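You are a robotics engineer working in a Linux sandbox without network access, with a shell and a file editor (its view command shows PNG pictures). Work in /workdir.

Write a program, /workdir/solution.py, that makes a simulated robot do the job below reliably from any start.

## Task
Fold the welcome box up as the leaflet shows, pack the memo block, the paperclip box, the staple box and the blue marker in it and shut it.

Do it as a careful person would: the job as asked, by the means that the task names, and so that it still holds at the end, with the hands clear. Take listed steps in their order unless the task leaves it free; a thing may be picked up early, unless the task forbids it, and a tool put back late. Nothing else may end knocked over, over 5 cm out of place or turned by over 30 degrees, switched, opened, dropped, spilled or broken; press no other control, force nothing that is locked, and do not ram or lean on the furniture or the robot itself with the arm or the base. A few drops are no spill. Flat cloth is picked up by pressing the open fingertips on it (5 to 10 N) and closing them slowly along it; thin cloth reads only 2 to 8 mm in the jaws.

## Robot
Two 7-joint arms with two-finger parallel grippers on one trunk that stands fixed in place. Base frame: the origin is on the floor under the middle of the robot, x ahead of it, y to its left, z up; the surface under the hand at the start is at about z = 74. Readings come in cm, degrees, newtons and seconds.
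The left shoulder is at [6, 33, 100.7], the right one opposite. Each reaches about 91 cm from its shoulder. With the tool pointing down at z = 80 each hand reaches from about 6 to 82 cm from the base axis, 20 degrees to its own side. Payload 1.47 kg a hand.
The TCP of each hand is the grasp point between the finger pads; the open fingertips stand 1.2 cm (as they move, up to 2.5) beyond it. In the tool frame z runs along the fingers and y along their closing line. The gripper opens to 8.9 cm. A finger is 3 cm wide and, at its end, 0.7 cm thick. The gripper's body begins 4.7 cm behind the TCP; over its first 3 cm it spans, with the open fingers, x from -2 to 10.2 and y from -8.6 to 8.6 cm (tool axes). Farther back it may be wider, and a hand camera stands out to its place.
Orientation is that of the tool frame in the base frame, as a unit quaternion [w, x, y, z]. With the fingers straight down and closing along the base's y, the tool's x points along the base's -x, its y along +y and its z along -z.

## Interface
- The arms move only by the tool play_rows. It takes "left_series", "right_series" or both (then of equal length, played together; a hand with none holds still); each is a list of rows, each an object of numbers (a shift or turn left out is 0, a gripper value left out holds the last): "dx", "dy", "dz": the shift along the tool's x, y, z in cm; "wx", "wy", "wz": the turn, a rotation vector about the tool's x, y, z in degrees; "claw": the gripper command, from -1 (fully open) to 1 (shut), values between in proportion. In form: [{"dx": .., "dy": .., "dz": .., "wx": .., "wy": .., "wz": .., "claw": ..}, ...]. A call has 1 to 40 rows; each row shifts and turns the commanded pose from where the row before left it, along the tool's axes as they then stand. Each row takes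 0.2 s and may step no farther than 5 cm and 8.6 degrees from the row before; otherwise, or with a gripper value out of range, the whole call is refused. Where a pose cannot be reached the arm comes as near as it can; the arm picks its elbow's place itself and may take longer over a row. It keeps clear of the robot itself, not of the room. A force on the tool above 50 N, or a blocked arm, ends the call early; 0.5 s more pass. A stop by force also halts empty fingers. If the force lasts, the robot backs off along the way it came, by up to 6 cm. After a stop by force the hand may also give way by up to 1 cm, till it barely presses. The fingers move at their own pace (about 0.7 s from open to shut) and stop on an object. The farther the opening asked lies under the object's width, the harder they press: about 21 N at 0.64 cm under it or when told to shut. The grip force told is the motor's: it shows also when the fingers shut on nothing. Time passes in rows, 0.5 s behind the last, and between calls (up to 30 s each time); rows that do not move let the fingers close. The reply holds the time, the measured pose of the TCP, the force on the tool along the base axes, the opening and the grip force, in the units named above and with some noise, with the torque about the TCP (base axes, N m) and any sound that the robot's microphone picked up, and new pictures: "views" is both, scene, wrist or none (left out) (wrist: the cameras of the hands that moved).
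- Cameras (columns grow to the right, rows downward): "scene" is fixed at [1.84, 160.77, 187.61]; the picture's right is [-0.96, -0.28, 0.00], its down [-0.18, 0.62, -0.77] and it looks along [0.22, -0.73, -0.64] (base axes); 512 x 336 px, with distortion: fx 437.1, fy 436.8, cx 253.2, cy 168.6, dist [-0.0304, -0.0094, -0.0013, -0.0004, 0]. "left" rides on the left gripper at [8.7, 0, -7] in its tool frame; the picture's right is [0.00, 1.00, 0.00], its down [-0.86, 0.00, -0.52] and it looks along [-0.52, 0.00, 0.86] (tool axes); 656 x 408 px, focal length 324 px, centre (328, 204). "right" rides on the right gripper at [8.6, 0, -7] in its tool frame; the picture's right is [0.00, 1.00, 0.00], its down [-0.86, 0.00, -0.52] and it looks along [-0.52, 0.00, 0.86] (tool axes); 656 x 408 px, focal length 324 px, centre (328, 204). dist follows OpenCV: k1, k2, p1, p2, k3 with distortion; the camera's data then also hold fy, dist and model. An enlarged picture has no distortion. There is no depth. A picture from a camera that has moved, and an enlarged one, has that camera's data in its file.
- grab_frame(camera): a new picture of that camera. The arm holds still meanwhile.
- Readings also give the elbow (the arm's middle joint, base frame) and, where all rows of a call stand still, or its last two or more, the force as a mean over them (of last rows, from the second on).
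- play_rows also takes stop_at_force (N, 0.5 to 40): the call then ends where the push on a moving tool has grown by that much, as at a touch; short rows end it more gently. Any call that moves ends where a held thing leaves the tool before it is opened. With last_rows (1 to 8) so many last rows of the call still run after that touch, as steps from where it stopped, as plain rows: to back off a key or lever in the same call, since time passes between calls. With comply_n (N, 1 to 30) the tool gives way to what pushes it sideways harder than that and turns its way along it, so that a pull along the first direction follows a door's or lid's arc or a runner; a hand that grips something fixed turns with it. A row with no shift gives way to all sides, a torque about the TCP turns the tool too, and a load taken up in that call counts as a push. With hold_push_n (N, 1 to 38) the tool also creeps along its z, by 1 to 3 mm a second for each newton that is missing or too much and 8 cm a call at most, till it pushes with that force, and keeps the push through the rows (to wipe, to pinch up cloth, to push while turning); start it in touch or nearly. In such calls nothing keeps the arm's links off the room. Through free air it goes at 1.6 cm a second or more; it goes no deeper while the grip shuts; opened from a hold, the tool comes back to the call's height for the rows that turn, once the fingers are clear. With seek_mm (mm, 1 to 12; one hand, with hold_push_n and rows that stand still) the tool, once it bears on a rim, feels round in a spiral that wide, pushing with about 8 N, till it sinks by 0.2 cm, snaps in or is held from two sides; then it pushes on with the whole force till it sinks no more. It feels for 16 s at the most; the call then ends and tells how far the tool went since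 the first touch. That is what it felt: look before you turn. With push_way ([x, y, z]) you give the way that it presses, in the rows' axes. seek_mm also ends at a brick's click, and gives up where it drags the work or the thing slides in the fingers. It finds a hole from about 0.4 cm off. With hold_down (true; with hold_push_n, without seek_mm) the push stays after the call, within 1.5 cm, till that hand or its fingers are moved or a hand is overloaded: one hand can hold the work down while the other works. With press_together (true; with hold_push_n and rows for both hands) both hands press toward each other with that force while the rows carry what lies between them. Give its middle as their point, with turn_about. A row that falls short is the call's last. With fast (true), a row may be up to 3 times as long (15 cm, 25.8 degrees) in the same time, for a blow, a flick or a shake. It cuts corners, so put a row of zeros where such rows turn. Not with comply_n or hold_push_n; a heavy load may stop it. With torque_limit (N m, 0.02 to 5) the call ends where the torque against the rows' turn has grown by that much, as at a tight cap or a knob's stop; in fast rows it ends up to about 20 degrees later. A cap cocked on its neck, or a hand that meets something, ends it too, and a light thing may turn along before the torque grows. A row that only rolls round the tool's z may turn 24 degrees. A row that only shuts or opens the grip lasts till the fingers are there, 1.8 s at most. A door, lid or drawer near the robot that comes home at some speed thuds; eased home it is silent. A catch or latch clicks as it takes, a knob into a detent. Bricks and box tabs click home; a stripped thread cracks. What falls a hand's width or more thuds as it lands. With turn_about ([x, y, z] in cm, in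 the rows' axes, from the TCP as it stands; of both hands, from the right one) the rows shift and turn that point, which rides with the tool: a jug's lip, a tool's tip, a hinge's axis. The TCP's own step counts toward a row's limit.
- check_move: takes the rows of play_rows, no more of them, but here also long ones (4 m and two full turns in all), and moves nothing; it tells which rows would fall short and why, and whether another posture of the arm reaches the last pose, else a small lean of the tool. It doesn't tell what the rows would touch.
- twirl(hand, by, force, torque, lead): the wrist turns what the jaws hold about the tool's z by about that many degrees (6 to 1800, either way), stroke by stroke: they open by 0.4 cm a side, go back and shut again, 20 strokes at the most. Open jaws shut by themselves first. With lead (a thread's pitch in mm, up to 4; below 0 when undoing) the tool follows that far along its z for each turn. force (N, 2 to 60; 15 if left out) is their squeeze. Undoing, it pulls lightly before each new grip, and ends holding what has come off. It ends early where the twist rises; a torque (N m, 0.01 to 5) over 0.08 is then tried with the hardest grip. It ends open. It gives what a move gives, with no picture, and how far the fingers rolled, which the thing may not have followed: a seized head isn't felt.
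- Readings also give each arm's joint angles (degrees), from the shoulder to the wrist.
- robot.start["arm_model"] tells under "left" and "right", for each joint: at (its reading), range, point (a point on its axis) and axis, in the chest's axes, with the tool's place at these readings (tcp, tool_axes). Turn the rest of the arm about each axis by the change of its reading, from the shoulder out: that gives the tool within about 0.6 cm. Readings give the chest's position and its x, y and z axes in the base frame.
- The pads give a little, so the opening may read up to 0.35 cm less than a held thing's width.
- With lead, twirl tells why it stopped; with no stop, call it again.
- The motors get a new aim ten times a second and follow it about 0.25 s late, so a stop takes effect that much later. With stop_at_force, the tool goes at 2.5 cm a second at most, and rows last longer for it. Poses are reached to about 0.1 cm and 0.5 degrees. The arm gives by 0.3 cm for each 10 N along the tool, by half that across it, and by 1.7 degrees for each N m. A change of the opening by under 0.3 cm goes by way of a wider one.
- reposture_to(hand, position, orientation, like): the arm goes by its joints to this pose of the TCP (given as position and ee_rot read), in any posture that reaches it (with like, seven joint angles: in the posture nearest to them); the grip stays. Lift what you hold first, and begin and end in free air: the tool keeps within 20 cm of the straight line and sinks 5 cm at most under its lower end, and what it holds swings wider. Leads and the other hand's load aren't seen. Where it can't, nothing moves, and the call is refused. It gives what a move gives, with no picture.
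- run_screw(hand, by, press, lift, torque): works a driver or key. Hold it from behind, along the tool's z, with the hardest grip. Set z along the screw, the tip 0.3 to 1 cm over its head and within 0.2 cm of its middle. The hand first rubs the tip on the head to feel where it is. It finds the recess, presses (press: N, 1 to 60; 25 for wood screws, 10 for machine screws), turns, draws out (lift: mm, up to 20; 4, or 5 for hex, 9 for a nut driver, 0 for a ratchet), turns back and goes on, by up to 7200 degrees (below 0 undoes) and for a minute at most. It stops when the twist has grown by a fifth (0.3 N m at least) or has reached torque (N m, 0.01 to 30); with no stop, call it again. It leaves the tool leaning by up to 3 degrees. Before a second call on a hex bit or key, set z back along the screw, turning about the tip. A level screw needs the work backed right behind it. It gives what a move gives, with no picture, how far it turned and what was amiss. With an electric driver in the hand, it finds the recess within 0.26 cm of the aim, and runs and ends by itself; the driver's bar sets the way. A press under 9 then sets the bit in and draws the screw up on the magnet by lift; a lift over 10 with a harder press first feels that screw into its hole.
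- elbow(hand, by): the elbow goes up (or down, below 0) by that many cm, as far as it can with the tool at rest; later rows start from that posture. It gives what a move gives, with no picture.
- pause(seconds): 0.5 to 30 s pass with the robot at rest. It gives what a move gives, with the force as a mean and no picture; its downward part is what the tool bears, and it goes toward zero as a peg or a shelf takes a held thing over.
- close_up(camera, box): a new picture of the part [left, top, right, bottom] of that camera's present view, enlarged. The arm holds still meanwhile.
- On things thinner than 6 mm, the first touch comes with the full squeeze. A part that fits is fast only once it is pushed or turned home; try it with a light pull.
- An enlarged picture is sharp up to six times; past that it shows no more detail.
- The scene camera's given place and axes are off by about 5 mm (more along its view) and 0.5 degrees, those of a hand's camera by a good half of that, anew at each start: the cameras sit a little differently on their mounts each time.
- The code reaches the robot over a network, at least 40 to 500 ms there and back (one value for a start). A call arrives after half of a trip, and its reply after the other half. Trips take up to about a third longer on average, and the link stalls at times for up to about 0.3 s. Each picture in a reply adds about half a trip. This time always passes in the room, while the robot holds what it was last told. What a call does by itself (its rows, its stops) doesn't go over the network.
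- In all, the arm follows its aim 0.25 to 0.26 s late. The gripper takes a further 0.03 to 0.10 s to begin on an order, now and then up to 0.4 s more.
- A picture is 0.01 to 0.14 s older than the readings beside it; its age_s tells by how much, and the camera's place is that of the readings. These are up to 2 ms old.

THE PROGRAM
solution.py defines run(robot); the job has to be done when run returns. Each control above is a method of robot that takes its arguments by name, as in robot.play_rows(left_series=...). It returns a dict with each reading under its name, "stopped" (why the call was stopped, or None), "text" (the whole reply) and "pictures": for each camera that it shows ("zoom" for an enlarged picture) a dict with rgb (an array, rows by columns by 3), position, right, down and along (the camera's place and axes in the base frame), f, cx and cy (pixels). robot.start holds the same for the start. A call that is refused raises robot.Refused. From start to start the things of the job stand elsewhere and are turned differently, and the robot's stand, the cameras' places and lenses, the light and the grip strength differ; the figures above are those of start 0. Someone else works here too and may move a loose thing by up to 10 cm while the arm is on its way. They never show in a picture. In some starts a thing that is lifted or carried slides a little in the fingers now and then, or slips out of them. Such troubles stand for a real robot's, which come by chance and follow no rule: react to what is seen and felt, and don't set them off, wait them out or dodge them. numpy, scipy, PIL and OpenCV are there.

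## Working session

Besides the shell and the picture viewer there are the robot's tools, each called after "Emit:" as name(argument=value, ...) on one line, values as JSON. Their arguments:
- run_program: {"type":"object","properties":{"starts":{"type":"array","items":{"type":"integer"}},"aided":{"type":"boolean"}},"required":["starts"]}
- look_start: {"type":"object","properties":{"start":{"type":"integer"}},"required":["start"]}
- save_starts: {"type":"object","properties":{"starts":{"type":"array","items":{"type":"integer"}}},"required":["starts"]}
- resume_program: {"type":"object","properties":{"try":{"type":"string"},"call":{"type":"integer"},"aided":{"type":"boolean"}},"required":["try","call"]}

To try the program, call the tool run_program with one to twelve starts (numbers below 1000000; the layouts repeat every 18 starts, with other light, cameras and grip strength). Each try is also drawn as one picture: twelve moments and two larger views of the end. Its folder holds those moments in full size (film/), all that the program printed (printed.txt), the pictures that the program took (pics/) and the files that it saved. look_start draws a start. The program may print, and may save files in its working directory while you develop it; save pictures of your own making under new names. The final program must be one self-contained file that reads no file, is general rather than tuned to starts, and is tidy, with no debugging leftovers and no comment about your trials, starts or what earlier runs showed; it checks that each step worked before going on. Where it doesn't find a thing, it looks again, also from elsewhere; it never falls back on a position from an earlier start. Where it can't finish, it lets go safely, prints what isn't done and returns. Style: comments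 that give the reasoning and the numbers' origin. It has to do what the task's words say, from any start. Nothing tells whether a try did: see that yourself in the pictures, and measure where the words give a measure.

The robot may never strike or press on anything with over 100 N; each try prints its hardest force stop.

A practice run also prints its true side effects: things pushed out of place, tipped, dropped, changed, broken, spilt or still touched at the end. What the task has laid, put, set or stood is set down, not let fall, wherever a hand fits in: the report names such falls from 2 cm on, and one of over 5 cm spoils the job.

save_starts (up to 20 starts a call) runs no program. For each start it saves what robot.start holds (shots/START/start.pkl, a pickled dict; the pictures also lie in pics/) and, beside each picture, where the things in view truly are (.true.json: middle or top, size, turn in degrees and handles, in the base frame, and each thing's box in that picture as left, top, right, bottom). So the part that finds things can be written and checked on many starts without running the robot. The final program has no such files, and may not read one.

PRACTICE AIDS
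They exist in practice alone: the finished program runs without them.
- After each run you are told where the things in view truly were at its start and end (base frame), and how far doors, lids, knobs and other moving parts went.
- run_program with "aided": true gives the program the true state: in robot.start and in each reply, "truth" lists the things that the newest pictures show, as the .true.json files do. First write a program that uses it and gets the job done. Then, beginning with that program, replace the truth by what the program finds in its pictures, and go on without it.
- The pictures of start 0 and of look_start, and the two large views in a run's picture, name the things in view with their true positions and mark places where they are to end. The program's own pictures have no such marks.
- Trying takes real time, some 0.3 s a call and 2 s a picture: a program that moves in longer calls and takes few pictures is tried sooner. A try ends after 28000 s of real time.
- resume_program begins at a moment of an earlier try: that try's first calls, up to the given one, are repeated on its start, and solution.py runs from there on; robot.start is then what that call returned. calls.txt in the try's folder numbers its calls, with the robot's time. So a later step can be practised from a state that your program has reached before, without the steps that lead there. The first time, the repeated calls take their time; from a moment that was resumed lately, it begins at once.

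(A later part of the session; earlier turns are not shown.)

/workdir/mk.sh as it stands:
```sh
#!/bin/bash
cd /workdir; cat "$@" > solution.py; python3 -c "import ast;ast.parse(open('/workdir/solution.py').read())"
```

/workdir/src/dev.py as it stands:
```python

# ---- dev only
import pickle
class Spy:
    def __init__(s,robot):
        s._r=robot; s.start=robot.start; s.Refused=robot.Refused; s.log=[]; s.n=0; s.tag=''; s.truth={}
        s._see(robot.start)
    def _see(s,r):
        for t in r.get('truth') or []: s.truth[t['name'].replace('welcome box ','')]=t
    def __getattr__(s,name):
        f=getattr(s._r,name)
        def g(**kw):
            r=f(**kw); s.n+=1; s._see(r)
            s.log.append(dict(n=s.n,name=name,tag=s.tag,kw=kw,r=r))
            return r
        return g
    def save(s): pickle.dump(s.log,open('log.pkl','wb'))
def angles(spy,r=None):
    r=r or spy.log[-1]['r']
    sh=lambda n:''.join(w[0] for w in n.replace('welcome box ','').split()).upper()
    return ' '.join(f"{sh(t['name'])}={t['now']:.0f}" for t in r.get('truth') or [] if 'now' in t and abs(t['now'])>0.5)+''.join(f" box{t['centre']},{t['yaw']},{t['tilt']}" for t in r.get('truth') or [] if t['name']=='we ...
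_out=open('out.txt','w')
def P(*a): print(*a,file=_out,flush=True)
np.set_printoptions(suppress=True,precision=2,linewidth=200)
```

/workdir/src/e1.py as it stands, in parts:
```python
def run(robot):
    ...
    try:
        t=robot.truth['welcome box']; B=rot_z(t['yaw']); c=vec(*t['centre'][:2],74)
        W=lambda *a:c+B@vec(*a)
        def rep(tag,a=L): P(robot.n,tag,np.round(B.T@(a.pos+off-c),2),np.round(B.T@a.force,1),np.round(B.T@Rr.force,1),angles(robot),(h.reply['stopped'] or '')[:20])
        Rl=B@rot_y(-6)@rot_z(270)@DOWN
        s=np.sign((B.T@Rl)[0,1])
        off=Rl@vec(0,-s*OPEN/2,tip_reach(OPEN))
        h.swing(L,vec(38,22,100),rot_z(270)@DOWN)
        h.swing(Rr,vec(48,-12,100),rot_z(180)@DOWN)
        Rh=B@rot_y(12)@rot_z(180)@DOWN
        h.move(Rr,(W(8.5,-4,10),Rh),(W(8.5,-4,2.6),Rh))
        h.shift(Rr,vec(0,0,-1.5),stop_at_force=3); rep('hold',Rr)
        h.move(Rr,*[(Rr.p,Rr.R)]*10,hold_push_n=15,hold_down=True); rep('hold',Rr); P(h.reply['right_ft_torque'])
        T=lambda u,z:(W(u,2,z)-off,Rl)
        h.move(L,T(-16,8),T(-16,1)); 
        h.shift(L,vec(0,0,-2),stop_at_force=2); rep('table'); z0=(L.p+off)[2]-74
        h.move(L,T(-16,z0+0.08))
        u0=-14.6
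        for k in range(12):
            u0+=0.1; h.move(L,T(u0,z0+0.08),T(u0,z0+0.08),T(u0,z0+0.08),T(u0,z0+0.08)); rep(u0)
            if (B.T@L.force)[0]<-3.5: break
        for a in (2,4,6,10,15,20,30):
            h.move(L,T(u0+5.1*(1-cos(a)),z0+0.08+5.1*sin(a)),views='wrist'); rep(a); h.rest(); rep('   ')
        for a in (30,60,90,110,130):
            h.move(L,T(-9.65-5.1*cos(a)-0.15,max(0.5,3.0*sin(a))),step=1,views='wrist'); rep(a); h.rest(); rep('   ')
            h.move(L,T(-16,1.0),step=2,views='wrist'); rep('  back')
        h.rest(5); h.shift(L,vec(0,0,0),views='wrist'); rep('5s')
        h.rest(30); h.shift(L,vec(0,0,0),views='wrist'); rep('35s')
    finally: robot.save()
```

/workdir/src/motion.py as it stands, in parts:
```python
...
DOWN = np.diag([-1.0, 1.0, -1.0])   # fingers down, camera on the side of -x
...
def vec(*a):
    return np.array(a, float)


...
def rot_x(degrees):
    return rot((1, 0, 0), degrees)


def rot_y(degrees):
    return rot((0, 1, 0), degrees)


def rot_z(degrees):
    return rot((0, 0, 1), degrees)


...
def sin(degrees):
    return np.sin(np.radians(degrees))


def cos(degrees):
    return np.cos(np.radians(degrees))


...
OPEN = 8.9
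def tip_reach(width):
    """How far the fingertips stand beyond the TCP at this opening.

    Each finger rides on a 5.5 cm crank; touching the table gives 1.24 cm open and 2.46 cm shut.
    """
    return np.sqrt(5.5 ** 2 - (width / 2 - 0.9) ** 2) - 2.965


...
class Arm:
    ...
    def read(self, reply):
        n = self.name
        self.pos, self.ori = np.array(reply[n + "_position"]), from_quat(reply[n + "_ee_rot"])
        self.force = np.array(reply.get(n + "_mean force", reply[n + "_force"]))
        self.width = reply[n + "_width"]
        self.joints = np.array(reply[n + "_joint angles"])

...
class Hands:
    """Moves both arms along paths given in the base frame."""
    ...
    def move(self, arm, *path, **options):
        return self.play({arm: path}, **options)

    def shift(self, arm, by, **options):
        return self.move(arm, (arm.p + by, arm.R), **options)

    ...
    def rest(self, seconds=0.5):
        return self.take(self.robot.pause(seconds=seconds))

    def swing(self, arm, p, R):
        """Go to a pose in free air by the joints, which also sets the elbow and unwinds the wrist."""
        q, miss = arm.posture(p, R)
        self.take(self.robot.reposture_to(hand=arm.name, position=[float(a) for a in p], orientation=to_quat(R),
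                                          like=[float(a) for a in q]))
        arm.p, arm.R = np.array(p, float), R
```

```bash
cd /workdir; cat $(ls -d runs/* | tail -1)/out.txt
```

```text
4 hold [ 3.99 -3.97  0.11] [-0.   0.2  0. ] [-0.   0.2  0. ]  box[45.6, 6.1, 74.1],15.0,0 stopped in row 1 (ri
5 hold [ 4.07 -3.92  0.02] [-4.8 -2.5 14.9] [-4.8 -2.5 14.9]  box[45.6, 6.1, 74.2],15.0,0 
[-0.08, -0.18, -0.01]
7 table [-16.08   2.1   -0.  ] [-0.9  0.6  1.3] [-4.4 -2.4 16.7]  box[45.6, 6.1, 74.2],15.0,0 stopped in row 1 (le
9 -14.5 [-14.66   2.19   0.04] [ 0.3 -0.3  0.2] [-4.4 -2.6 16.6]  box[45.6, 6.1, 74.2],15.0,0 
10 -14.4 [-14.58   2.14   0.01] [-0.3  1.4  1.7] [-4.4 -2.5 16.5]  box[45.6, 6.2, 74.2],15.0,0 
11 -14.3 [-14.56   2.14  -0.  ] [-1.3  0.5  2.5] [-4.  -2.5 16.6]  box[45.6, 6.2, 74.1],15.0,0 
12 -14.200000000000001 [-14.54   2.15   0.01] [-1.8  0.2  0.5] [-4.1 -2.3 16.3]  box[45.7, 6.2, 74.2],15.0,0 
13 -14.100000000000001 [-14.48   2.17  -0.02] [-5.1  1.1  2. ] [-2.8 -1.9 15.5]  box[45.7, 6.2, 74.2],15.0,0 
14 2 [-14.46   2.21   0.01] [-3.9  0.4  0. ] [-2.7 -1.3 15.2]  box[45.7, 6.2, 74.2],15.0,0 
15     [-14.45   2.21   0.02] [-3.6  1.  -0.4] [-2.4 -1.6 15.4]  box[45.7, 6.2, 74.2],15.0,0 
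16 4 [-14.41   2.2    0.19] [-3.7  0.8 -1.4] [-1.5 -1.5 15.3]  box[45.7, 6.2, 74.2],15.0,0 
17     [-14.4    2.19   0.2 ] [-4.2  1.7 -0.5] [-1.2 -1.3 14.9]  box[45.7, 6.2, 74.2],15.0,0 
18 6 [-14.39   2.17   0.36] [-3.8  2.7 -1.1] [-1.4 -1.9 14.3] LS=1 RS=1 box[45.8, 6.2, 74.3],15.0,1 
19     [-14.38   2.15   0.36] [-4.3  1.6 -0.4] [-1.1 -1.3 15. ] LS=1 RS=1 box[45.8, 6.2, 74.3],15.0,1 
20 10 [-14.37   2.17   0.79] [-4.4  0.5 -0.3] [-1.2 -1.8 15.4] LS=1 RS=2 box[45.8, 6.2, 74.4],15.0,2 
21     [-14.36   2.18   0.78] [-3.4  1.  -0.4] [-0.9 -1.3 14.8] LS=1 RS=2 box[45.8, 6.2, 74.4],15.0,2 
22 15 [-14.32   2.23   1.25] [-4.4  0.5  0. ] [-0.9 -1.3 15.1] LS=1 RS=3 BW=1 box[45.8, 6.2, 74.6],15.0,3 
23     [-14.32   2.24   1.25] [-3.5  0.9 -0.4] [-0.4 -1.1 14.7] LS=1 RS=3 BW=1 box[45.8, 6.2, 74.6],15.0,3 
24 20 [-14.28   2.22   1.61] [-4.6  0.4  0.1] [-0.  -0.4 13.5] LS=2 RS=4 BW=1 box[45.8, 6.2, 74.7],15.0,3 
25     [-14.28   2.21   1.61] [-5.1  1.4 -0.3] [-0.  -1.1 14.2] LS=2 RS=4 BW=1 box[45.8, 6.2, 74.7],15.0,3 
26 30 [-14.08   2.19   2.36] [-9.6  2.3  0.6] [ 0.9 -1.2 13.3] LS=3 RS=5 BW=2 box[45.9, 6.3, 75.0],15.0,5 
27     [-14.07   2.19   2.37] [-8.6  2.5  0. ] [ 1.2 -1.  14.8] LS=3 RS=5 BW=2 box[45.9, 6.3, 75.0],15.0,5 
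28 30 [-14.47   2.09   1.49] [ 0.4  0.2 -0.1] [ 1.4 -0.7 15.5] LS=1 RS=1 box[45.9, 6.3, 74.2],15.0,0 
29     [-14.51   2.08   1.47] [ 0.1  0.  -0.1] [ 0.5 -1.1 15.3] LS=1 RS=1 box[45.9, 6.3, 74.2],15.0,0 
30   back [-16.31   1.97   0.94] [-0.3  0.1  0.4] [-0.8 -0.8 14.7] LS=1 RS=1 box[45.9, 6.3, 74.2],15.0,0 
31 60 [-12.6    2.06   2.58] [ 0.6  0.2 -0.7] [ 1.2 -0.  15.2] LS=1 RS=1 box[45.9, 6.3, 74.2],15.0,0 
32     [-12.62   2.04   2.58] [ 0.2  0.1 -0.1] [ 0.7 -1.  15.4] LS=1 RS=1 box[45.9, 6.3, 74.2],15.0,0 
33   back [-16.21   2.15   1.01] [-0.1  0.1  0.7] [ 0.4 -1.5 14.3] LS=1 RS=1 box[45.9, 6.3, 74.2],15.0,0 
34 90 [-10.     2.13   2.93] [0.4 0.5 0.6] [ 0.5 -0.6 15.3] RS=1 LS=1 box[45.9, 6.3, 74.2],15.0,0 
35     [-10.02   2.11   2.93] [0.  0.3 0.3] [ 0.4 -0.8 15.3] RS=1 LS=1 box[45.9, 6.3, 74.2],15.0,0 
36   back [-16.14   2.22   0.93] [ 0.9 -0.9  0.2] [ 0.7 -0.6 15.1] LS=1 RS=1 box[45.9, 6.3, 74.2],15.0,0 
37 110 [-8.12  2.15  2.67] [ 0.2  0.3 -0.6] [ 0.1 -0.5 14.5] RS=1 LS=1 box[45.9, 6.3, 74.2],15.0,0 
38     [-8.14  2.13  2.7 ] [-0.1  0.   0.3] [ 0.5 -1.1 15.4] RS=1 LS=1 box[45.9, 6.3, 74.2],15.0,0 
39   back [-16.13   2.07   0.79] [-0.1 -0.4  1. ] [ 1.  -1.  15.2] LS=1 RS=1 box[45.9, 6.3, 74.2],15.0,0 
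40 130 [-6.63  2.04  2.15] [-0.3 -0.4 -0.1] [ 1.  -1.4 16. ] RS=1 LS=1 box[45.9, 6.3, 74.2],15.0,0 
41     [-6.66  2.03  2.16] [-0.1  0.1  0.2] [ 0.4 -1.1 15.5] RS=1 LS=1 box[45.9, 6.3, 74.2],15.0,0 
42   back [-16.09   1.99   0.92] [-0.2 -0.6 -0.4] [ 0.3 -1.4 16.1] LS=1 RS=1 box[45.9, 6.3, 74.2],15.0,0 
44 5s [-16.09   1.99   0.93] [0.2 0.  0.2] [ 0.6 -1.3 14.8] LS=1 RS=1 box[45.9, 6.3, 74.2],15.0,0 
46 35s [-16.09   1.99   0.93] [0.3 0.3 0.2] [ 0.4 -1.  15.5] LS=1 RS=1 box[45.9, 6.3, 74.2],15.0,0 
```

```bash
cd /workdir; python3 - <<'E'
s=open('src/e1.py').read()
s=s.replace("vec(48,-12,100),rot_z(180)@DOWN","vec(42,-12,100),rot_z(90)@DOWN").replace("Rh=B@rot_y(12)@rot_z(180)@DOWN","Rh=B@rot_x(20)@rot_z(90)@DOWN").replace("W(8.5,-4,","W(1,-6,").replace("2.6),Rh","2.8),Rh").replace("W(u,2,z)","W(u,5,z)")
s=s.replace("(2,4,6,10,15,20,30)","(3,6,10,15,20,30,40)").replace("(30,60,90,110,130)","(50,70,90,110,130,150)").replace("max(0.5,3.0*sin(a))","max(0.8,3.0*sin(a))").replace("T(-16,1.0),step=2","T(-15,1.0),step=2")
open('src/e1.py','w').write(s)
E
./mk.sh src/motion.py src/dev.py src/e1.py
```

```text
(no output)
```

Emit:
run_program(starts=[6], aided=true)

```text
start 6: the program ran to its end; ended at 100 s after 46 calls; force stops 0; side effects: pack is still touched; picture: runs/011_start6/film.png
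truly, at the start (base frame, cm): welcome box middle [45.5, 6.1, 74.1], turned 15.0 degrees; memo block middle [51.8, -34.4, 75.3], turned -83.0 degrees; welcome box inside top [45.5, 6.2, 74.3], turned 15.0 degrees; paperclip box middle [54.1, -24.9, 75.4], turned -167.0 degrees; staple box middle [46.7, -26.6, 75.3], turned -174.0 degrees; blue marker middle [53.6, -43.0, 75.3], turned 102.0 degrees; blue marker cap middle [48.9, -43.9, 75.3], turned 102.0 degrees; welcome box front wall middle [48.6, -5.3, 74.1], turned to -0.0 degrees (shut 90.0, open 0.0); welcome box wall top middle [49.3, -8.0, 74.1], turned to -0.0 degrees (shut 90.0, open 0.0); welcome box inner wall middle [50.0, -10.8, 74.1], turned to -0.0 degrees (shut 90.0, open 0.0); welcome box left front ear middle [36.8, -8.4, 74.1], turned to -0.0 degrees (shut 90.0, open 0.0); welcome box left side middle [33.7, 2.9, 74.1], turned to 0.0 degrees (shut 90.0, open 0.0); welcome box right front ear middle [60.4, -2.1, 74.1], turned to -0.0 degrees (shut 90.0, open 0.0); stationery tray middle [51.7, -33.9, 74.7], turned -171.0 degrees; blue plug middle [58.3, -52.8, 74.6], turned 0.0 degrees; welcome box right side middle [57.3, 9.2, 74.1], turned to 0.0 degrees (shut 90.0, open 0.0)
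truly, at the end (base frame, cm): welcome box middle [45.7, 6.3, 74.1], turned 15.0 degrees; memo block middle [51.8, -34.4, 75.3], turned -83.0 degrees; welcome box inside top [45.7, 6.5, 74.3], turned 15.0 degrees; paperclip box middle [54.1, -24.9, 75.4], turned -167.0 degrees; staple box middle [46.7, -26.6, 75.3], turned -174.0 degrees; blue marker middle [53.6, -43.0, 75.3], turned 102.0 degrees; welcome box left side middle [33.9, 3.2, 74.2], turned to 1.1 degrees (shut 90.0, open 0.0); welcome box front wall middle [48.7, -5.0, 74.1], turned to 0.0 degrees (shut 90.0, open 0.0); welcome box left back ear middle [30.9, 14.5, 74.2], turned to 0.0 degrees (shut 90.0, open 0.0); welcome box wall top middle [49.5, -7.8, 74.2], turned to -0.0 degrees (shut 90.0, open 0.0); welcome box inner wall middle [50.2, -10.6, 74.2], turned to -0.0 degrees (shut 90.0, open 0.0); welcome box right front ear middle [60.5, -1.9, 74.1], turned to 0.0 degrees (shut 90.0, open 0.0); welcome box right side middle [57.5, 9.4, 74.1], turned to 0.0 degrees (shut 90.0, open 0.0); welcome box back wall middle [42.7, 17.6, 74.1], turned to 0.0 degrees (shut 90.0, open 0.0); welcome box left front ear middle [36.9, -8.2, 74.2], turned to 0.0 degrees (shut 90.0, open 0.0); welcome box left lid wing middle [28.9, 25.9, 74.2], turned to 0.0 degrees (shut 90.0, open 0.0)
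truly, parts that move: welcome box front wall turns from 90 (shut) to 0 (open) degrees: -0 at the start, -0 to -0 on the way, 0 at the end; welcome box wall top turns from 90 (shut) to 0 (open) degrees: -0 at the start, -0 to -0 on the way, -0 at the end; welcome box inner wall turns from 90 (shut) to 0 (open) degrees: -0 at the start, -0 to -0 on the way, -0 at the end; welcome box left front ear turns from 90 (shut) to 0 (open) degrees: -0 at the start, -0 to -0 on the way, 0 at the end; welcome box left side turns from 90 (shut) to 0 (open) degrees: 0 at the start, 0 to 1.4 on the way, 1.1 at the end; welcome box right front ear turns from 90 (shut) to 0 (open) degrees: -0 at the start, -0 to -0 on the way, 0 at the end; welcome box right side turns from 90 (shut) to 0 (open) degrees: 0 at the start, 0 to 0 on the way, 0 at the end; welcome box lid turns from 90 (shut) to 0 (open) degrees: 0 at the start, 0 to 0 on the way, -0 at the end
```

```bash
cd /workdir; cat $(ls -d runs/* | tail -1)/out.txt
```

```text
4 hold [-3.4  -6.    0.27] [ 0.1 -0.7  0.5] [ 0.1 -0.7  0.5]  box[45.5, 6.1, 74.1],15.0,0 stopped in row 1 (ri
5 hold [-3.26 -5.92  0.19] [-3.  -4.3 12.9] [-3.  -4.3 12.9]  box[45.6, 6.1, 74.1],15.0,0 
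[-0.26, 0.22, 0.07]
7 table [-15.9    5.21   0.02] [-0.4  0.9  1.9] [-2.5 -3.  13.8]  box[45.6, 6.2, 74.1],15.0,0 stopped in row 1 (le
9 -14.5 [-14.58   5.29   0.03] [-2.4  0.4  0.6] [-2.7 -3.4 13.9]  box[45.6, 6.2, 74.1],15.0,0 
10 -14.4 [-14.55   5.28   0.01] [-4.3  1.2  1.9] [-2.1 -3.3 13.8]  box[45.6, 6.2, 74.1],15.0,0 
11 3 [-14.5   5.3   0.1] [-3.3  1.8 -1.1] [-2.8 -2.1 15. ] LS=1 box[45.7, 6.2, 74.1],15.0,0 
12     [-14.5    5.31   0.13] [-2.3  1.  -0.7] [-2.  -2.9 15.1] LS=1 box[45.7, 6.2, 74.1],15.0,0 
13 6 [-14.46   5.1    0.56] [ 0.2 -0.1 -0.3] [-1.6 -3.2 15.6] LS=1 box[45.7, 6.2, 74.1],15.0,0 
14     [-14.45   5.09   0.56] [ 0.1 -0.3  0.2] [-2.  -3.  15.2] LS=1 box[45.7, 6.2, 74.1],15.0,0 
15 10 [-14.39   5.12   0.91] [-0.1 -0.2  0.2] [-3.2 -3.3 15.6] LS=1 box[45.7, 6.2, 74.1],15.0,0 
16     [-14.41   5.12   0.88] [ 0.2  0.1 -0.3] [-2.3 -2.8 15.3] LS=1 box[45.7, 6.2, 74.1],15.0,0 
17 15 [-14.26   5.19   1.23] [-0.6 -0.7  0. ] [-2.5 -2.3 14.9] LS=1 box[45.7, 6.2, 74.1],15.0,0 
18     [-14.26   5.17   1.24] [-0.1 -0.2  0.1] [-2.2 -3.  15.2] LS=1 box[45.7, 6.2, 74.1],15.0,0 
19 20 [-14.06   5.09   1.69] [-0.8 -0.3  0.4] [-1.2 -3.3 15. ] LS=1 box[45.7, 6.2, 74.1],15.0,0 
20     [-14.08   5.11   1.66] [-0.  -0.   0.2] [-2.4 -3.  15.4] LS=1 box[45.7, 6.2, 74.1],15.0,0 
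21 30 [-13.72   5.05   2.54] [0.1 0.2 0.1] [-1.7 -2.1 15.4] LS=1 box[45.7, 6.2, 74.1],15.0,0 
22     [-13.71   5.06   2.53] [-0.1  0.  -0.2] [-2.2 -3.  14.9] LS=1 box[45.7, 6.2, 74.1],15.0,0 
23 40 [-13.29   5.04   3.22] [ 0.3  0.3 -0.1] [-2.3 -2.5 15.2] LS=1 box[45.7, 6.2, 74.1],15.0,0 
24     [-13.31   5.05   3.2 ] [-0.  -0.1  0.3] [-2.2 -2.6 15.1] LS=1 box[45.7, 6.2, 74.1],15.0,0 
25 50 [-13.11   5.19   2.24] [-0.1 -0.2 -0.8] [-1.8 -3.3 14.7] LS=1 box[45.7, 6.2, 74.1],15.0,0 
26     [-13.14   5.18   2.25] [ 0.   0.  -0.1] [-2.1 -2.8 14.9] LS=1 box[45.7, 6.2, 74.1],15.0,0 
27   back [-15.13   5.04   0.94] [-0.6  1.  -0.8] [-1.6 -3.4 14.8] LS=1 box[45.7, 6.2, 74.1],15.0,0 
28 70 [-11.53   5.02   2.64] [-0.4  0.3 -0.1] [-2.2 -3.  15. ] LS=1 box[45.7, 6.2, 74.1],15.0,0 
29     [-11.56   5.01   2.64] [ 0.3 -0.1 -0.2] [-2.2 -3.1 15.1] LS=1 box[45.7, 6.2, 74.1],15.0,0 
30   back [-15.14   5.09   0.9 ] [-0.4 -0.5 -0.8] [-1.6 -4.  14.8] LS=1 box[45.7, 6.2, 74.1],15.0,0 
31 90 [-9.71  5.04  2.92] [-0.1 -0.4 -0.3] [-1.6 -2.8 14.6] LS=1 box[45.7, 6.2, 74.1],15.0,0 
32     [-9.74  5.04  2.9 ] [-0.1  0.1 -0.1] [-2.2 -3.  15.3] LS=1 box[45.7, 6.2, 74.1],15.0,0 
33   back [-15.12   5.02   1.1 ] [-0.6 -0.2  0.2] [-2.3 -2.6 15.4] LS=1 box[45.7, 6.2, 74.1],15.0,0 
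34 110 [-7.99  5.06  2.77] [-0.6 -1.3  0.5] [-2.3 -2.9 15.3] LS=1 box[45.7, 6.3, 74.1],15.0,0 
35     [-8.02  5.04  2.79] [-0.1  0.2  0.1] [-2.2 -2.7 14.9] LS=1 box[45.7, 6.3, 74.1],15.0,0 
36   back [-14.9    5.19   0.96] [-0.1 -0.7  0.3] [-1.8 -2.6 13.8] LS=1 box[45.7, 6.3, 74.1],15.0,0 
37 130 [-6.42  5.17  2.1 ] [ 0.  -0.2 -0.2] [-0.4 -2.7 14.9] LS=1 box[45.7, 6.3, 74.1],15.0,0 
38     [-6.47  5.18  2.1 ] [0.2 0.1 0.2] [-2.4 -2.8 15.3] LS=1 box[45.7, 6.3, 74.1],15.0,0 
39   back [-14.95   5.15   0.95] [ 0.7 -0.3 -0.5] [-2.  -2.8 14.6] LS=1 box[45.7, 6.3, 74.1],15.0,0 
40 150 [-5.27  5.05  1.37] [-0.3  0.2 -0.5] [-2.2 -2.9 15.6] LS=1 box[45.7, 6.3, 74.1],15.0,0 
41     [-5.28  5.08  1.39] [0.2 0.2 0.2] [-2.1 -2.8 14.8] LS=1 box[45.7, 6.3, 74.1],15.0,0 
42   back [-15.04   5.17   0.91] [ 0.7  0.  -0.8] [-2.7 -2.3 14.5] LS=1 box[45.7, 6.3, 74.1],15.0,0 
44 5s [-15.     5.16   0.91] [-0.1 -0.1  0.3] [-1.8 -2.3 14.8] LS=1 box[45.7, 6.3, 74.1],15.0,0 
46 35s [-15.     5.16   0.91] [ 0.4 -0.  -0.1] [-1.4 -2.4 14.5] LS=1 box[45.7, 6.3, 74.1],15.0,0 
```

```bash
cd /workdir; cat > src/e1.py <<'E'
def run(robot):
    robot=Spy(robot); h=Hands(robot); L,Rr=h.left,h.right
    try:
        t=robot.truth['welcome box']; B=rot_z(t['yaw']); c=vec(*t['centre'][:2],74)
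        W=lambda *a:c+B@vec(*a)
        def rep(tag,a=L): P(robot.n,tag,np.round(B.T@(a.pos+a.ori@tip-c),2),np.round(B.T@a.force,1),np.round(B.T@Rr.force,0),angles(robot),(h.reply['stopped'] or '')[:10])
        Rl=B@rot_y(-6)@rot_z(270)@DOWN
        s=np.sign((B.T@Rl)[0,1])
        tip=vec(0,-s*OPEN/2,tip_reach(OPEN))
        h.swing(L,vec(38,22,100),rot_z(270)@DOWN)
        h.swing(Rr,vec(42,-12,100),rot_z(90)@DOWN)
        for a in (0.01,15,30,45):
            R=B@rot_y(-a)@rot_z(270)@DOWN
            h.move(L,(W(-18,-3,3)-R@tip,R),(W(-18,-3,1)-R@tip,R)); h.shift(L,vec(0,0,-2),stop_at_force=2); rep(('tilt',a)); h.shift(L,vec(0,0,3))
        h.move(L,(W(-16,5,8)-Rl@tip,Rl))
        Rh=B@rot_x(20)@rot_z(90)@DOWN
        h.move(Rr,(W(1,-6,10),Rh),(W(1,-6,2.8),Rh))
        h.shift(Rr,vec(0,0,-1.5),stop_at_force=3)
        h.move(Rr,*[(Rr.p,Rr.R)]*10,hold_push_n=30,hold_down=True); rep('hold',Rr)
        T=lambda u,z:(W(u,5,z)-Rl@tip,Rl)
        for N in (5,7,10,13):
            L.p=L.pos.copy()
            h.move(L,T(-15.5,1)); L.p=L.pos.copy(); h.move(L,T(-15.5,0.8)); 
            h.shift(L,vec(0,0,-2),stop_at_force=2); rep('table'); z0=(L.p+Rl@tip)[2]-74
            h.move(L,T(-15.5,z0+0.08),T(-14.8,z0+0.08))
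            way=[float(x) for x in Rl.T@B@vec(1,0,0)]
            h.move(L,*[(L.p,L.R)]*10,hold_push_n=N,push_way=way); rep(('push',N))
            for k in range(6):
                h.move(L,(L.p+vec(0,0,0.3),L.R),step=0.1,hold_push_n=N,push_way=way,views='wrist'); rep(k)
                if k>1 and robot.truth['left side']['now']<2: break
            else: break
            h.shift(L,vec(0,0,2))
        L.p=L.pos.copy()
        for a in (30,50,70,90,110,130,150):
            h.move(L,T(-9.65-5.1*cos(a)-0.15,max(0.4,2.5*sin(a))),step=1,views='wrist'); h.rest(); rep(a)
            h.move(L,T(-15,0.6),step=2,views='wrist'); rep('  back')
        h.rest(5); h.shift(L,vec(0,0,0),views='wrist'); rep('5s')
        h.rest(30); h.shift(L,vec(0,0,0),views='wrist'); rep('35s')
    finally: robot.save()
E
./mk.sh src/motion.py src/dev.py src/e1.py
```

```text
(no output)
```

Emit:
run_program(starts=[6], aided=true)

```text
start 6: the program ran to its end; ended at 144 s after 80 calls; force stops 0; side effects: pack is still touched; picture: runs/012_start6/film.png
truly, at the start (base frame, cm): welcome box middle [45.5, 6.1, 74.1], turned 15.0 degrees; memo block middle [51.8, -34.4, 75.3], turned -83.0 degrees; welcome box inside top [45.5, 6.2, 74.3], turned 15.0 degrees; paperclip box middle [54.1, -24.9, 75.4], turned -167.0 degrees; staple box middle [46.7, -26.6, 75.3], turned -174.0 degrees; blue marker middle [53.6, -43.0, 75.3], turned 102.0 degrees; blue marker cap middle [48.9, -43.9, 75.3], turned 102.0 degrees; welcome box front wall middle [48.6, -5.3, 74.1], turned to -0.0 degrees (shut 90.0, open 0.0); welcome box wall top middle [49.3, -8.0, 74.1], turned to -0.0 degrees (shut 90.0, open 0.0); welcome box inner wall middle [50.0, -10.8, 74.1],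 turned to -0.0 degrees (shut 90.0, open 0.0); welcome box left front ear middle [36.8, -8.4, 74.1], turned to -0.0 degrees (shut 90.0, open 0.0); welcome box left side middle [33.7, 2.9, 74.1], turned to 0.0 degrees (shut 90.0, open 0.0); welcome box right front ear middle [60.4, -2.1, 74.1], turned to -0.0 degrees (shut 90.0, open 0.0); stationery tray middle [51.7, -33.9, 74.7], turned -171.0 degrees; blue plug middle [58.3, -52.8, 74.6], turned 0.0 degrees; welcome box right side middle [57.3, 9.2, 74.1], turned to 0.0 degrees (shut 90.0, open 0.0)
truly, at the end (base frame, cm): welcome box middle [46.1, 6.7, 74.1], turned 14.0 degrees; memo block middle [51.8, -34.4, 75.3], turned -83.0 degrees; welcome box inside top [46.1, 6.9, 74.3], turned 14.0 degrees; paperclip box middle [54.1, -24.9, 75.4], turned -167.0 degrees; staple box middle [46.7, -26.6, 75.3], turned -174.0 degrees; blue marker middle [53.6, -43.0, 75.3], turned 102.0 degrees; welcome box left side middle [34.3, 3.7, 74.1], turned to 0.0 degrees (shut 90.0, open 0.0); welcome box front wall middle [49.1, -4.7, 74.2], turned to 0.1 degrees (shut 90.0, open 0.0); welcome box left back ear middle [31.4, 15.0, 74.2], turned to 0.1 degrees (shut 90.0, open 0.0); welcome box wall top middle [49.8, -7.5, 74.2], turned to -0.0 degrees (shut 90.0, open 0.0); welcome box inner wall middle [50.5, -10.2, 74.2], turned to -0.0 degrees (shut 90.0, open 0.0); welcome box right side middle [58.0, 9.7, 74.2], turned to 0.0 degrees (shut 90.0, open 0.0); welcome box back wall middle [43.2, 18.1, 74.1], turned to 0.0 degrees (shut 90.0, open 0.0); welcome box left front ear middle [37.2, -7.7, 74.2], turned to 0.1 degrees (shut 90.0, open 0.0); welcome box left lid wing middle [29.5, 26.5, 74.2], turned to 0.0 degrees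 (shut 90.0, open 0.0); welcome box right back ear middle [55.1, 21.0, 74.2], turned to 0.1 degrees (shut 90.0, open 0.0)
truly, parts that move: welcome box front wall turns from 90 (shut) to 0 (open) degrees: -0 at the start, -0 to 0.1 on the way, 0.1 at the end; welcome box wall top turns from 90 (shut) to 0 (open) degrees: -0 at the start, -0 to -0 on the way, -0 at the end; welcome box inner wall turns from 90 (shut) to 0 (open) degrees: -0 at the start, -0 to -0 on the way, -0 at the end; welcome box left front ear turns from 90 (shut) to 0 (open) degrees: -0 at the start, -0 to 0.1 on the way, 0.1 at the end; welcome box left side turns from 90 (shut) to 0 (open) degrees: 0 at the start, 0 to 5.4 on the way, 0 at the end; welcome box right front ear turns from 90 (shut) to 0 (open) degrees: -0 at the start, -0 to -0 on the way, 0 at the end; welcome box right side turns from 90 (shut) to 0 (open) degrees: 0 at the start, 0 to 0 on the way, 0 at the end; welcome box back wall turns from 90 (shut) to 0 (open) degrees: -0 at the start, -0 to -0 on the way, 0 at the end
```

```bash
cd /workdir; cat $(ls -d runs/* | tail -1)/out.txt
```

```text
4 ('tilt', 0.01) [-18.1   -3.11   0.28] [-0.4 -0.5  1.1] [ 0. -1. -0.]  box[45.5, 6.1, 74.1],15.0,0 stopped in
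7 ('tilt', 15) [-18.02  -3.13   0.13] [0.5 0.7 0.6] [-1.  1.  0.]  box[45.5, 6.1, 74.1],15.0,0 stopped in
10 ('tilt', 30) [-17.92  -2.86   0.2 ] [1.1 0.3 1. ] [-0.  1.  0.]  box[45.5, 6.1, 74.1],15.0,0 stopped in
13 ('tilt', 45) [-18.1   -2.99   2.18] [-0.3 -0.1 -0.3] [-0.  0.  0.]  box[45.5, 6.1, 74.1],15.0,0 
18 hold [ 5.67 -5.41  0.61] [-6.8 -7.4 24.8] [-7. -7. 25.]  box[45.6, 6.2, 74.1],15.0,0 
21 table [-15.77   4.95   0.01] [-0.2  0.6  2. ] [-8. -7. 28.]  box[45.7, 6.2, 74.1],15.0,0 stopped in
23 ('push', 5) [-14.58   4.91   0.04] [-3.5  0.9  7.8] [-6. -8. 29.]  box[45.7, 6.3, 74.1],15.0,0 
24 0 [-14.44   4.96   0.04] [-4.5  0.2  1.1] [-5. -8. 28.]  box[45.7, 6.3, 74.1],15.0,0 
25 1 [-14.36   5.02   0.26] [-3.1  0.4 -1. ] [-5. -7. 29.] LS=3 box[45.8, 6.3, 74.1],15.0,0 
26 2 [-14.23   5.1    0.52] [-2.8  0.1 -0.9] [-6. -6. 30.] LS=5 box[45.8, 6.4, 74.1],15.0,0 
27 3 [-13.88   4.95   0.9 ] [ 0.1 -0.1  0.4] [-5. -8. 30.]  box[45.8, 6.4, 74.1],15.0,0 
31 table [-15.48   4.9    0.02] [-0.1  1.6  1.1] [-7. -7. 30.]  box[45.8, 6.4, 74.1],15.0,0 stopped in
33 ('push', 7) [-14.13   5.07   0.04] [-5.3  0.8  1.2] [-5. -5. 29.]  box[45.9, 6.5, 74.1],14.0,0 
34 0 [-14.05   5.11   0.23] [-5.7  2.2 -1. ] [-4. -5. 28.] LS=2 box[46.0, 6.5, 74.1],14.0,0 
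35 1 [-13.95   5.14   0.51] [-6.4  2.9 -1.4] [-4. -4. 29.] LS=5 box[46.0, 6.5, 74.1],14.0,0 
36 2 [-13.59   5.     1.04] [-0.9 -0.5 -0.5] [-4. -5. 31.]  box[46.1, 6.6, 74.1],14.0,0 
40 table [-15.49   5.03   0.07] [-0.5 -0.2  0.3] [-5. -5. 30.]  box[46.1, 6.6, 74.1],14.0,0 stopped in
42 ('push', 10) [-12.5    4.9    0.29] [-2.6  0.3  4.8] [-5. -5. 29.]  box[46.1, 6.6, 74.1],14.0,0 
43 0 [-11.7    5.01   0.36] [-0.7 -0.1  1. ] [-5. -4. 30.]  box[46.1, 6.6, 74.1],14.0,0 
44 1 [-10.46   5.01   0.72] [0.1 0.5 0.3] [-4. -4. 29.]  box[46.1, 6.6, 74.1],14.0,0 
45 2 [-9.26  4.97  0.99] [ 0.2 -0.1 -0.2] [-5. -5. 30.]  box[46.1, 6.6, 74.1],14.0,0 
49 table [-15.58   5.01   0.05] [-0.4 -0.6  0.2] [-5. -4. 29.]  box[46.1, 6.6, 74.1],14.0,0 stopped in
51 ('push', 13) [-11.74   4.86   0.28] [-2.6  0.1  4.6] [-5. -4. 29.]  box[46.1, 6.6, 74.1],14.0,0 
52 0 [-10.64   4.94   0.49] [0.7 0.  0.4] [-5. -4. 29.]  box[46.1, 6.6, 74.1],14.0,0 
53 1 [-9.07  4.96  0.74] [ 0.4 -0.1 -0.1] [-5. -5. 29.]  box[46.1, 6.6, 74.1],14.0,0 
54 2 [-7.44  4.93  1.07] [ 0.3 -1.   0.2] [-4. -5. 29.]  box[46.1, 6.6, 74.1],14.0,0 
57 30 [-14.23   5.     1.29] [0.  0.1 0.2] [-4. -4. 29.]  box[46.1, 6.6, 74.1],14.0,0 
58   back [-15.05   5.05   0.64] [-0.2 -0.5  0.4] [-4. -4. 30.]  box[46.1, 6.6, 74.1],14.0,0 
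60 50 [-13.12   5.07   1.99] [-0.3  0.   0.1] [-4. -4. 29.]  box[46.1, 6.6, 74.1],14.0,0 
61   back [-15.02   5.16   0.62] [0.1 0.5 0.2] [-5. -5. 29.]  box[46.1, 6.6, 74.1],14.0,0 
63 70 [-11.53   5.06   2.42] [-0.1 -0.   0.2] [-4. -4. 29.]  box[46.1, 6.6, 74.1],14.0,0 
64   back [-15.09   5.19   0.59] [-0.   0.6  0. ] [-4. -4. 29.]  box[46.1, 6.6, 74.1],14.0,0 
66 90 [-9.87  5.08  2.45] [-0.2  0.1  0.3] [-4. -4. 29.]  box[46.1, 6.6, 74.1],14.0,0 
67   back [-14.97   5.09   0.53] [-0.3  0.3 -0.8] [-4. -4. 29.]  box[46.1, 6.6, 74.1],14.0,0 
69 110 [-8.17  5.11  2.37] [-0.1 -0.2 -0.1] [-4. -4. 29.]  box[46.1, 6.6, 74.1],14.0,0 
70   back [-14.79   5.01   0.44] [-0.5  0.3  0.6] [-5. -5. 30.]  box[46.1, 6.6, 74.1],14.0,0 
72 130 [-6.58  5.05  2.  ] [-0.   0.2  0. ] [-5. -4. 30.]  box[46.1, 6.6, 74.1],14.0,0 
73   back [-14.97   4.98   0.72] [ 0.6 -0.2  0.3] [-3. -3. 29.]  box[46.1, 6.6, 74.1],14.0,0 
75 150 [-5.41  4.95  1.32] [ 0.2 -0.1 -0.1] [-4. -4. 29.]  box[46.1, 6.7, 74.1],14.0,0 
76   back [-14.96   5.06   0.57] [-1.   1.1  0.4] [-4. -3. 28.]  box[46.1, 6.7, 74.1],14.0,0 
78 5s [-14.96   5.07   0.57] [-0.1  0.4 -0.1] [-4. -4. 29.]  box[46.1, 6.7, 74.1],14.0,0 
80 35s [-14.96   5.07   0.57] [0.2 0.3 0. ] [-4. -3. 28.]  box[46.1, 6.7, 74.1],14.0,0 
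```

```bash
cd /workdir; cat > src/e1.py <<'E'
def run(robot):
    robot=Spy(robot); h=Hands(robot); L,Rr=h.left,h.right
    try:
        t=robot.truth['welcome box']; B=rot_z(t['yaw']); c=vec(*t['centre'][:2],74)
        W=lambda *a:c+B@vec(*a)
        def rep(tag,a=L): P(robot.n,tag,np.round(B.T@(a.pos+a.ori@tip-c),2),np.round(B.T@a.force,1),robot.truth['left side']['now'],robot.truth['welcome box']['tilt'])
        h.swing(L,vec(38,22,100),rot_z(270)@DOWN)
        robot.close_up(camera='left',box=[130,230,250,305])
        h.swing(Rr,vec(42,-12,100),rot_z(90)@DOWN)
        Rh=B@rot_x(20)@rot_z(90)@DOWN
        h.move(Rr,(W(1,-6,10),Rh),(W(1,-6,2.8),Rh))
        h.shift(Rr,vec(0,0,-1.5),stop_at_force=3)
        h.move(Rr,*[(Rr.p,Rr.R)]*12,hold_push_n=30,hold_down=True)
        for name,R,w,tp,N in [('pad3',rot_y(-3)@rot_z(270)@DOWN,OPEN,(0,-OPEN/2),10),
                            ('out+3',rot_y(3)@rot_z(270)@DOWN,0,(0,0.7),10),
                            ('out-8',rot_y(-8)@rot_z(270)@DOWN,0,(0,0.7),10),
                            ('side',rot_y(0)@rot_z(180)@DOWN,0,(1.5,0),10),
                            ('pad10',rot_y(-10)@rot_z(270)@DOWN,OPEN,(0,-OPEN/2),10)]:
            Rl=B@R; s=np.sign(R[0,1]) if name!='side' else 1
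            tip=vec(tp[0],s*tp[1],tip_reach(w))
            c=vec(*robot.truth['welcome box']['centre'][:2],74)
            T=lambda u,z:(W(u,5,z)-Rl@tip,Rl,w)
            L.p=L.pos.copy()
            h.move(L,T(-15.4,4),T(-15.4,4),T(-15.4,4),T(-15.4,4),T(-15.4,1)); L.p=L.pos.copy(); h.move(L,T(-15.4,0.6)); 
            h.shift(L,vec(0,0,-2),stop_at_force=2); rep(name); z0=(L.p+Rl@tip)[2]-74
            h.move(L,T(-14.8,z0))
            way=[float(x) for x in Rl.T@B@vec(1,0,0)]
            h.move(L,*[(L.p,L.R)]*12,hold_push_n=N,push_way=way); rep(('push',N))
            for k in range(12):
                p=L.p+vec(0,0,0.15 if k<8 else 0.3)
                h.move(L,(p,L.R),(p,L.R),(p,L.R),(p,L.R),hold_push_n=N,push_way=way,views='wrist'); rep(k)
                if k>3 and robot.truth['left side']['now']<2: break
            else: break
            h.shift(L,vec(0,0,2))
        L.p=L.pos.copy()
        if robot.truth['left side']['now']<10: return
        for a in (30,50,70,90,110,130,150):
            h.move(L,T(-9.65-5.1*cos(a)-0.15,max(0.4,2.5*sin(a))),step=1,views='wrist'); h.rest(); rep(a)
            h.move(L,T(-15,0.6),step=2,views='wrist'); rep('  back')
        h.rest(5); h.shift(L,vec(0,0,0),views='wrist'); rep('5s')
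        h.rest(30); h.shift(L,vec(0,0,0),views='wrist'); rep('35s')
    finally: robot.save()
E
./mk.sh src/motion.py src/dev.py src/e1.py
```

```text
(no output)
```

Emit:
run_program(starts=[6], aided=true)

```text
start 6: the program ran to its end; ended at 126 s after 81 calls; force stops 0; side effects: pack is still touched; picture: runs/013_start6/film.png
truly, at the start (base frame, cm): welcome box middle [45.5, 6.1, 74.1], turned 15.0 degrees; memo block middle [51.8, -34.4, 75.3], turned -83.0 degrees; welcome box inside top [45.5, 6.2, 74.3], turned 15.0 degrees; paperclip box middle [54.1, -24.9, 75.4], turned -167.0 degrees; staple box middle [46.7, -26.6, 75.3], turned -174.0 degrees; blue marker middle [53.6, -43.0, 75.3], turned 102.0 degrees; blue marker cap middle [48.9, -43.9, 75.3], turned 102.0 degrees; welcome box front wall middle [48.6, -5.3, 74.1], turned to -0.0 degrees (shut 90.0, open 0.0); welcome box wall top middle [49.3, -8.0, 74.1], turned to -0.0 degrees (shut 90.0, open 0.0); welcome box inner wall middle [50.0, -10.8, 74.1], turned to -0.0 degrees (shut 90.0, open 0.0); welcome box left front ear middle [36.8, -8.4, 74.1], turned to -0.0 degrees (shut 90.0, open 0.0); welcome box left side middle [33.7, 2.9, 74.1], turned to 0.0 degrees (shut 90.0, open 0.0); welcome box right front ear middle [60.4, -2.1, 74.1], turned to -0.0 degrees (shut 90.0, open 0.0); stationery tray middle [51.7, -33.9, 74.7], turned -171.0 degrees; blue plug middle [58.3, -52.8, 74.6], turned 0.0 degrees; welcome box right side middle [57.3, 9.2, 74.1], turned to 0.0 degrees (shut 90.0, open 0.0)
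truly, at the end (base frame, cm): welcome box middle [47.3, 7.2, 74.1], turned 11.0 degrees; memo block middle [51.8, -34.4, 75.3], turned -83.0 degrees; welcome box inside top [47.2, 7.3, 74.3], turned 11.0 degrees; paperclip box middle [54.1, -24.9, 75.4], turned -167.0 degrees; staple box middle [46.7, -26.6, 75.3], turned -174.0 degrees; blue marker middle [53.6, -43.0, 75.3], turned 102.0 degrees; welcome box front wall middle [49.6, -4.3, 74.2], turned to 0.1 degrees (shut 90.0, open 0.0); welcome box left side middle [35.3, 4.7, 74.1], turned to 0.0 degrees (shut 90.0, open 0.0); welcome box wall top middle [50.2, -7.2, 74.2], turned to -0.0 degrees (shut 90.0, open 0.0); welcome box left back ear middle [33.0, 16.2, 74.2], turned to 0.1 degrees (shut 90.0, open 0.0); welcome box inner wall middle [50.7, -9.9, 74.2], turned to -0.0 degrees (shut 90.0, open 0.0); welcome box right side middle [59.2, 9.6, 74.2], turned to 0.1 degrees (shut 90.0, open 0.0); welcome box back wall middle [44.9, 18.7, 74.1], turned to 0.0 degrees (shut 90.0, open 0.0); welcome box right front ear middle [61.6, -1.9, 74.2], turned to 0.0 degrees (shut 90.0, open 0.0); welcome box left front ear middle [37.6, -6.8, 74.2], turned to 0.1 degrees (shut 90.0, open 0.0); welcome box left lid wing middle [31.7, 27.7, 74.2], turned to 0.0 degrees (shut 90.0, open 0.0)
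truly, parts that move: welcome box front wall turns from 90 (shut) to 0 (open) degrees: -0 at the start, -0 to 0.1 on the way, 0.1 at the end; welcome box wall top turns from 90 (shut) to 0 (open) degrees: -0 at the start, -0 to -0 on the way, -0 at the end; welcome box inner wall turns from 90 (shut) to 0 (open) degrees: -0 at the start, -0 to -0 on the way, -0 at the end; welcome box left front ear turns from 90 (shut) to 0 (open) degrees: -0 at the start, -0 to 0.1 on the way, 0.1 at the end; welcome box left side turns from 90 (shut) to 0 (open) degrees: 0 at the start, 0 to 13.1 on the way, 0 at the end; welcome box right front ear turns from 90 (shut) to 0 (open) degrees: -0 at the start, -0 to -0 on the way, 0 at the end; welcome box right side turns from 90 (shut) to 0 (open) degrees: 0 at the start, 0 to 0.1 on the way, 0.1 at the end; welcome box lid turns from 90 (shut) to 0 (open) degrees: 0 at the start, 0 to 0 on the way, -0 at the end
```

```bash
cd /workdir; cat $(ls -d runs/* | tail -1)/out.txt
```

```text
9 pad3 [-15.42   5.04   0.  ] [-0.1  0.1  1.4] 0.0 0
11 ('push', 10) [-14.34   5.29   0.01] [-8.4  2.5  5. ] 0.0 0
12 0 [-14.17   5.36   0.02] [-7.8  2.7  2.2] 0.1 0
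13 1 [-13.94   5.42   0.05] [-8.   3.3  0.2] 0.4 0
14 2 [-13.82   5.46   0.19] [-8.8  4.3 -0. ] 2.0 0
15 3 [-13.71   5.48   0.28] [-8.7  4.6 -0.7] 3.0 0
16 4 [-13.62   5.52   0.44] [-9.1  4.7 -0.9] 4.8 0
17 5 [-13.59   5.51   0.55] [-9.2  4.4 -1.1] 5.9 0
18 6 [-13.5    5.52   0.76] [-9.7  4.5 -1. ] 8.3 0
19 7 [-13.43   5.54   0.86] [-9.4  4.3 -1.6] 9.6 0
20 8 [-13.33   5.49   1.14] [-9.1  4.  -1.6] 11.7 0
21 9 [-11.91   5.05   1.78] [-0.1 -0.1  0.3] 0.1 0
25 out+3 [-15.3    4.95  -0.06] [-0.5  0.8  1.4] 0.1 0
27 ('push', 10) [-14.48   4.92  -0.04] [-8.7  0.3  6. ] 0.0 0
28 0 [-14.39   5.01  -0.04] [-8.4 -0.6  1.4] 0.1 0
29 1 [-14.26   5.09  -0.01] [-8.6  0.1 -0.1] 0.3 0
30 2 [-14.23   5.16   0.13] [-9.4  0.8 -0.3] 1.7 0
31 3 [-14.17   5.17   0.3 ] [-9.4  0.8 -0.6] 3.8 0
32 4 [-14.16   5.2    0.34] [-9.6  1.4 -0.6] 4.5 0
33 5 [-14.09   5.2    0.54] [-10.3   1.8  -1.1] 6.6 0
34 6 [-14.07   5.21   0.63] [-9.9  2.2 -1.3] 7.7 0
35 7 [-14.04   5.21   0.76] [-9.8  1.8 -1.2] 9.2 0
36 8 [-13.98   5.2    1.06] [-9.5  1.5 -2. ] 12.3 0
37 9 [-12.78   4.94   1.71] [-0.3 -0.   0.1] 0.0 0
41 out-8 [-15.5    5.05   0.14] [0.9 0.7 0.6] 0.0 0
43 ('push', 10) [-12.76   4.83   0.36] [-3.8  0.3  6.8] -0.0 0
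44 0 [-12.05   4.95   0.37] [-2.3  0.1  4.3] -0.0 0
45 1 [-10.93   4.99   0.43] [-0.6  0.   0.3] 0.0 0
46 2 [-9.22  4.93  0.58] [-0.1  0.1  0.1] 0.0 0
47 3 [-7.58  4.91  0.69] [-0.  -0.1 -0.1] 0.0 0
48 4 [-5.85  4.98  0.84] [-0.1 -0.  -0. ] 0.0 0
52 side [-15.42   4.98  -0.03] [-0.1 -0.2  0.4] 0.0 0
54 ('push', 10) [-14.6    4.95  -0.03] [-9.1  0.3  5.5] -0.0 0
55 0 [-14.57   4.98  -0.03] [-9.4 -1.3  1.1] 0.0 0
56 1 [-14.53   5.03  -0.01] [-9.  -1.5 -0.2] 0.1 0
57 2 [-14.44   5.08   0.12] [-9.5 -0.7 -0.4] 1.5 0
58 3 [-14.43   5.12   0.23] [-9.6  0.7 -0.8] 3.0 0
59 4 [-14.38   5.14   0.38] [-9.6  0.6 -1.1] 4.6 0
60 5 [-14.32   5.16   0.56] [-9.5  0.4 -1.1] 6.6 0
61 6 [-14.28   5.19   0.62] [-9.4  0.1 -1.5] 7.3 0
62 7 [-14.26   5.24   0.76] [-9.4  1.2 -1.4] 9.0 0
63 8 [-14.18   5.22   1.03] [-9.   1.3 -1.7] 11.7 0
64 9 [-14.09   5.21   1.34] [-9.4  1.4 -2.1] 13.1 0
65 10 [-12.74   4.98   1.99] [-0.2  0.3  0.1] 0.0 0
69 pad10 [-15.44   5.12   0.08] [0.1 1.4 1.6] 0.0 0
71 ('push', 10) [-14.44   5.1    0.1 ] [-8.7  0.2  2. ] 0.0 0
72 0 [-14.43   5.13   0.14] [-9.7 -0.4  0.4] 0.4 0
73 1 [-14.38   5.15   0.33] [-9.5 -0.8 -0.4] 2.5 0
74 2 [-14.35   5.14   0.48] [-10.1  -1.   -0.1] 4.2 0
75 3 [-14.34   5.15   0.59] [-10.1  -0.1  -0.6] 5.6 0
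76 4 [-14.31   5.16   0.73] [-9.6 -0.4 -0.9] 7.1 0
77 5 [-14.27   5.17   0.88] [-10.   -0.5  -1.2] 8.6 0
78 6 [-14.25   5.18   0.95] [-10.   -0.3  -1. ] 9.9 0
79 7 [-14.2    5.18   1.13] [-9.8 -0.  -1.2] 11.8 0
80 8 [-13.5    5.12   1.64] [-3.   0.1 -0.9] 0.0 0
```

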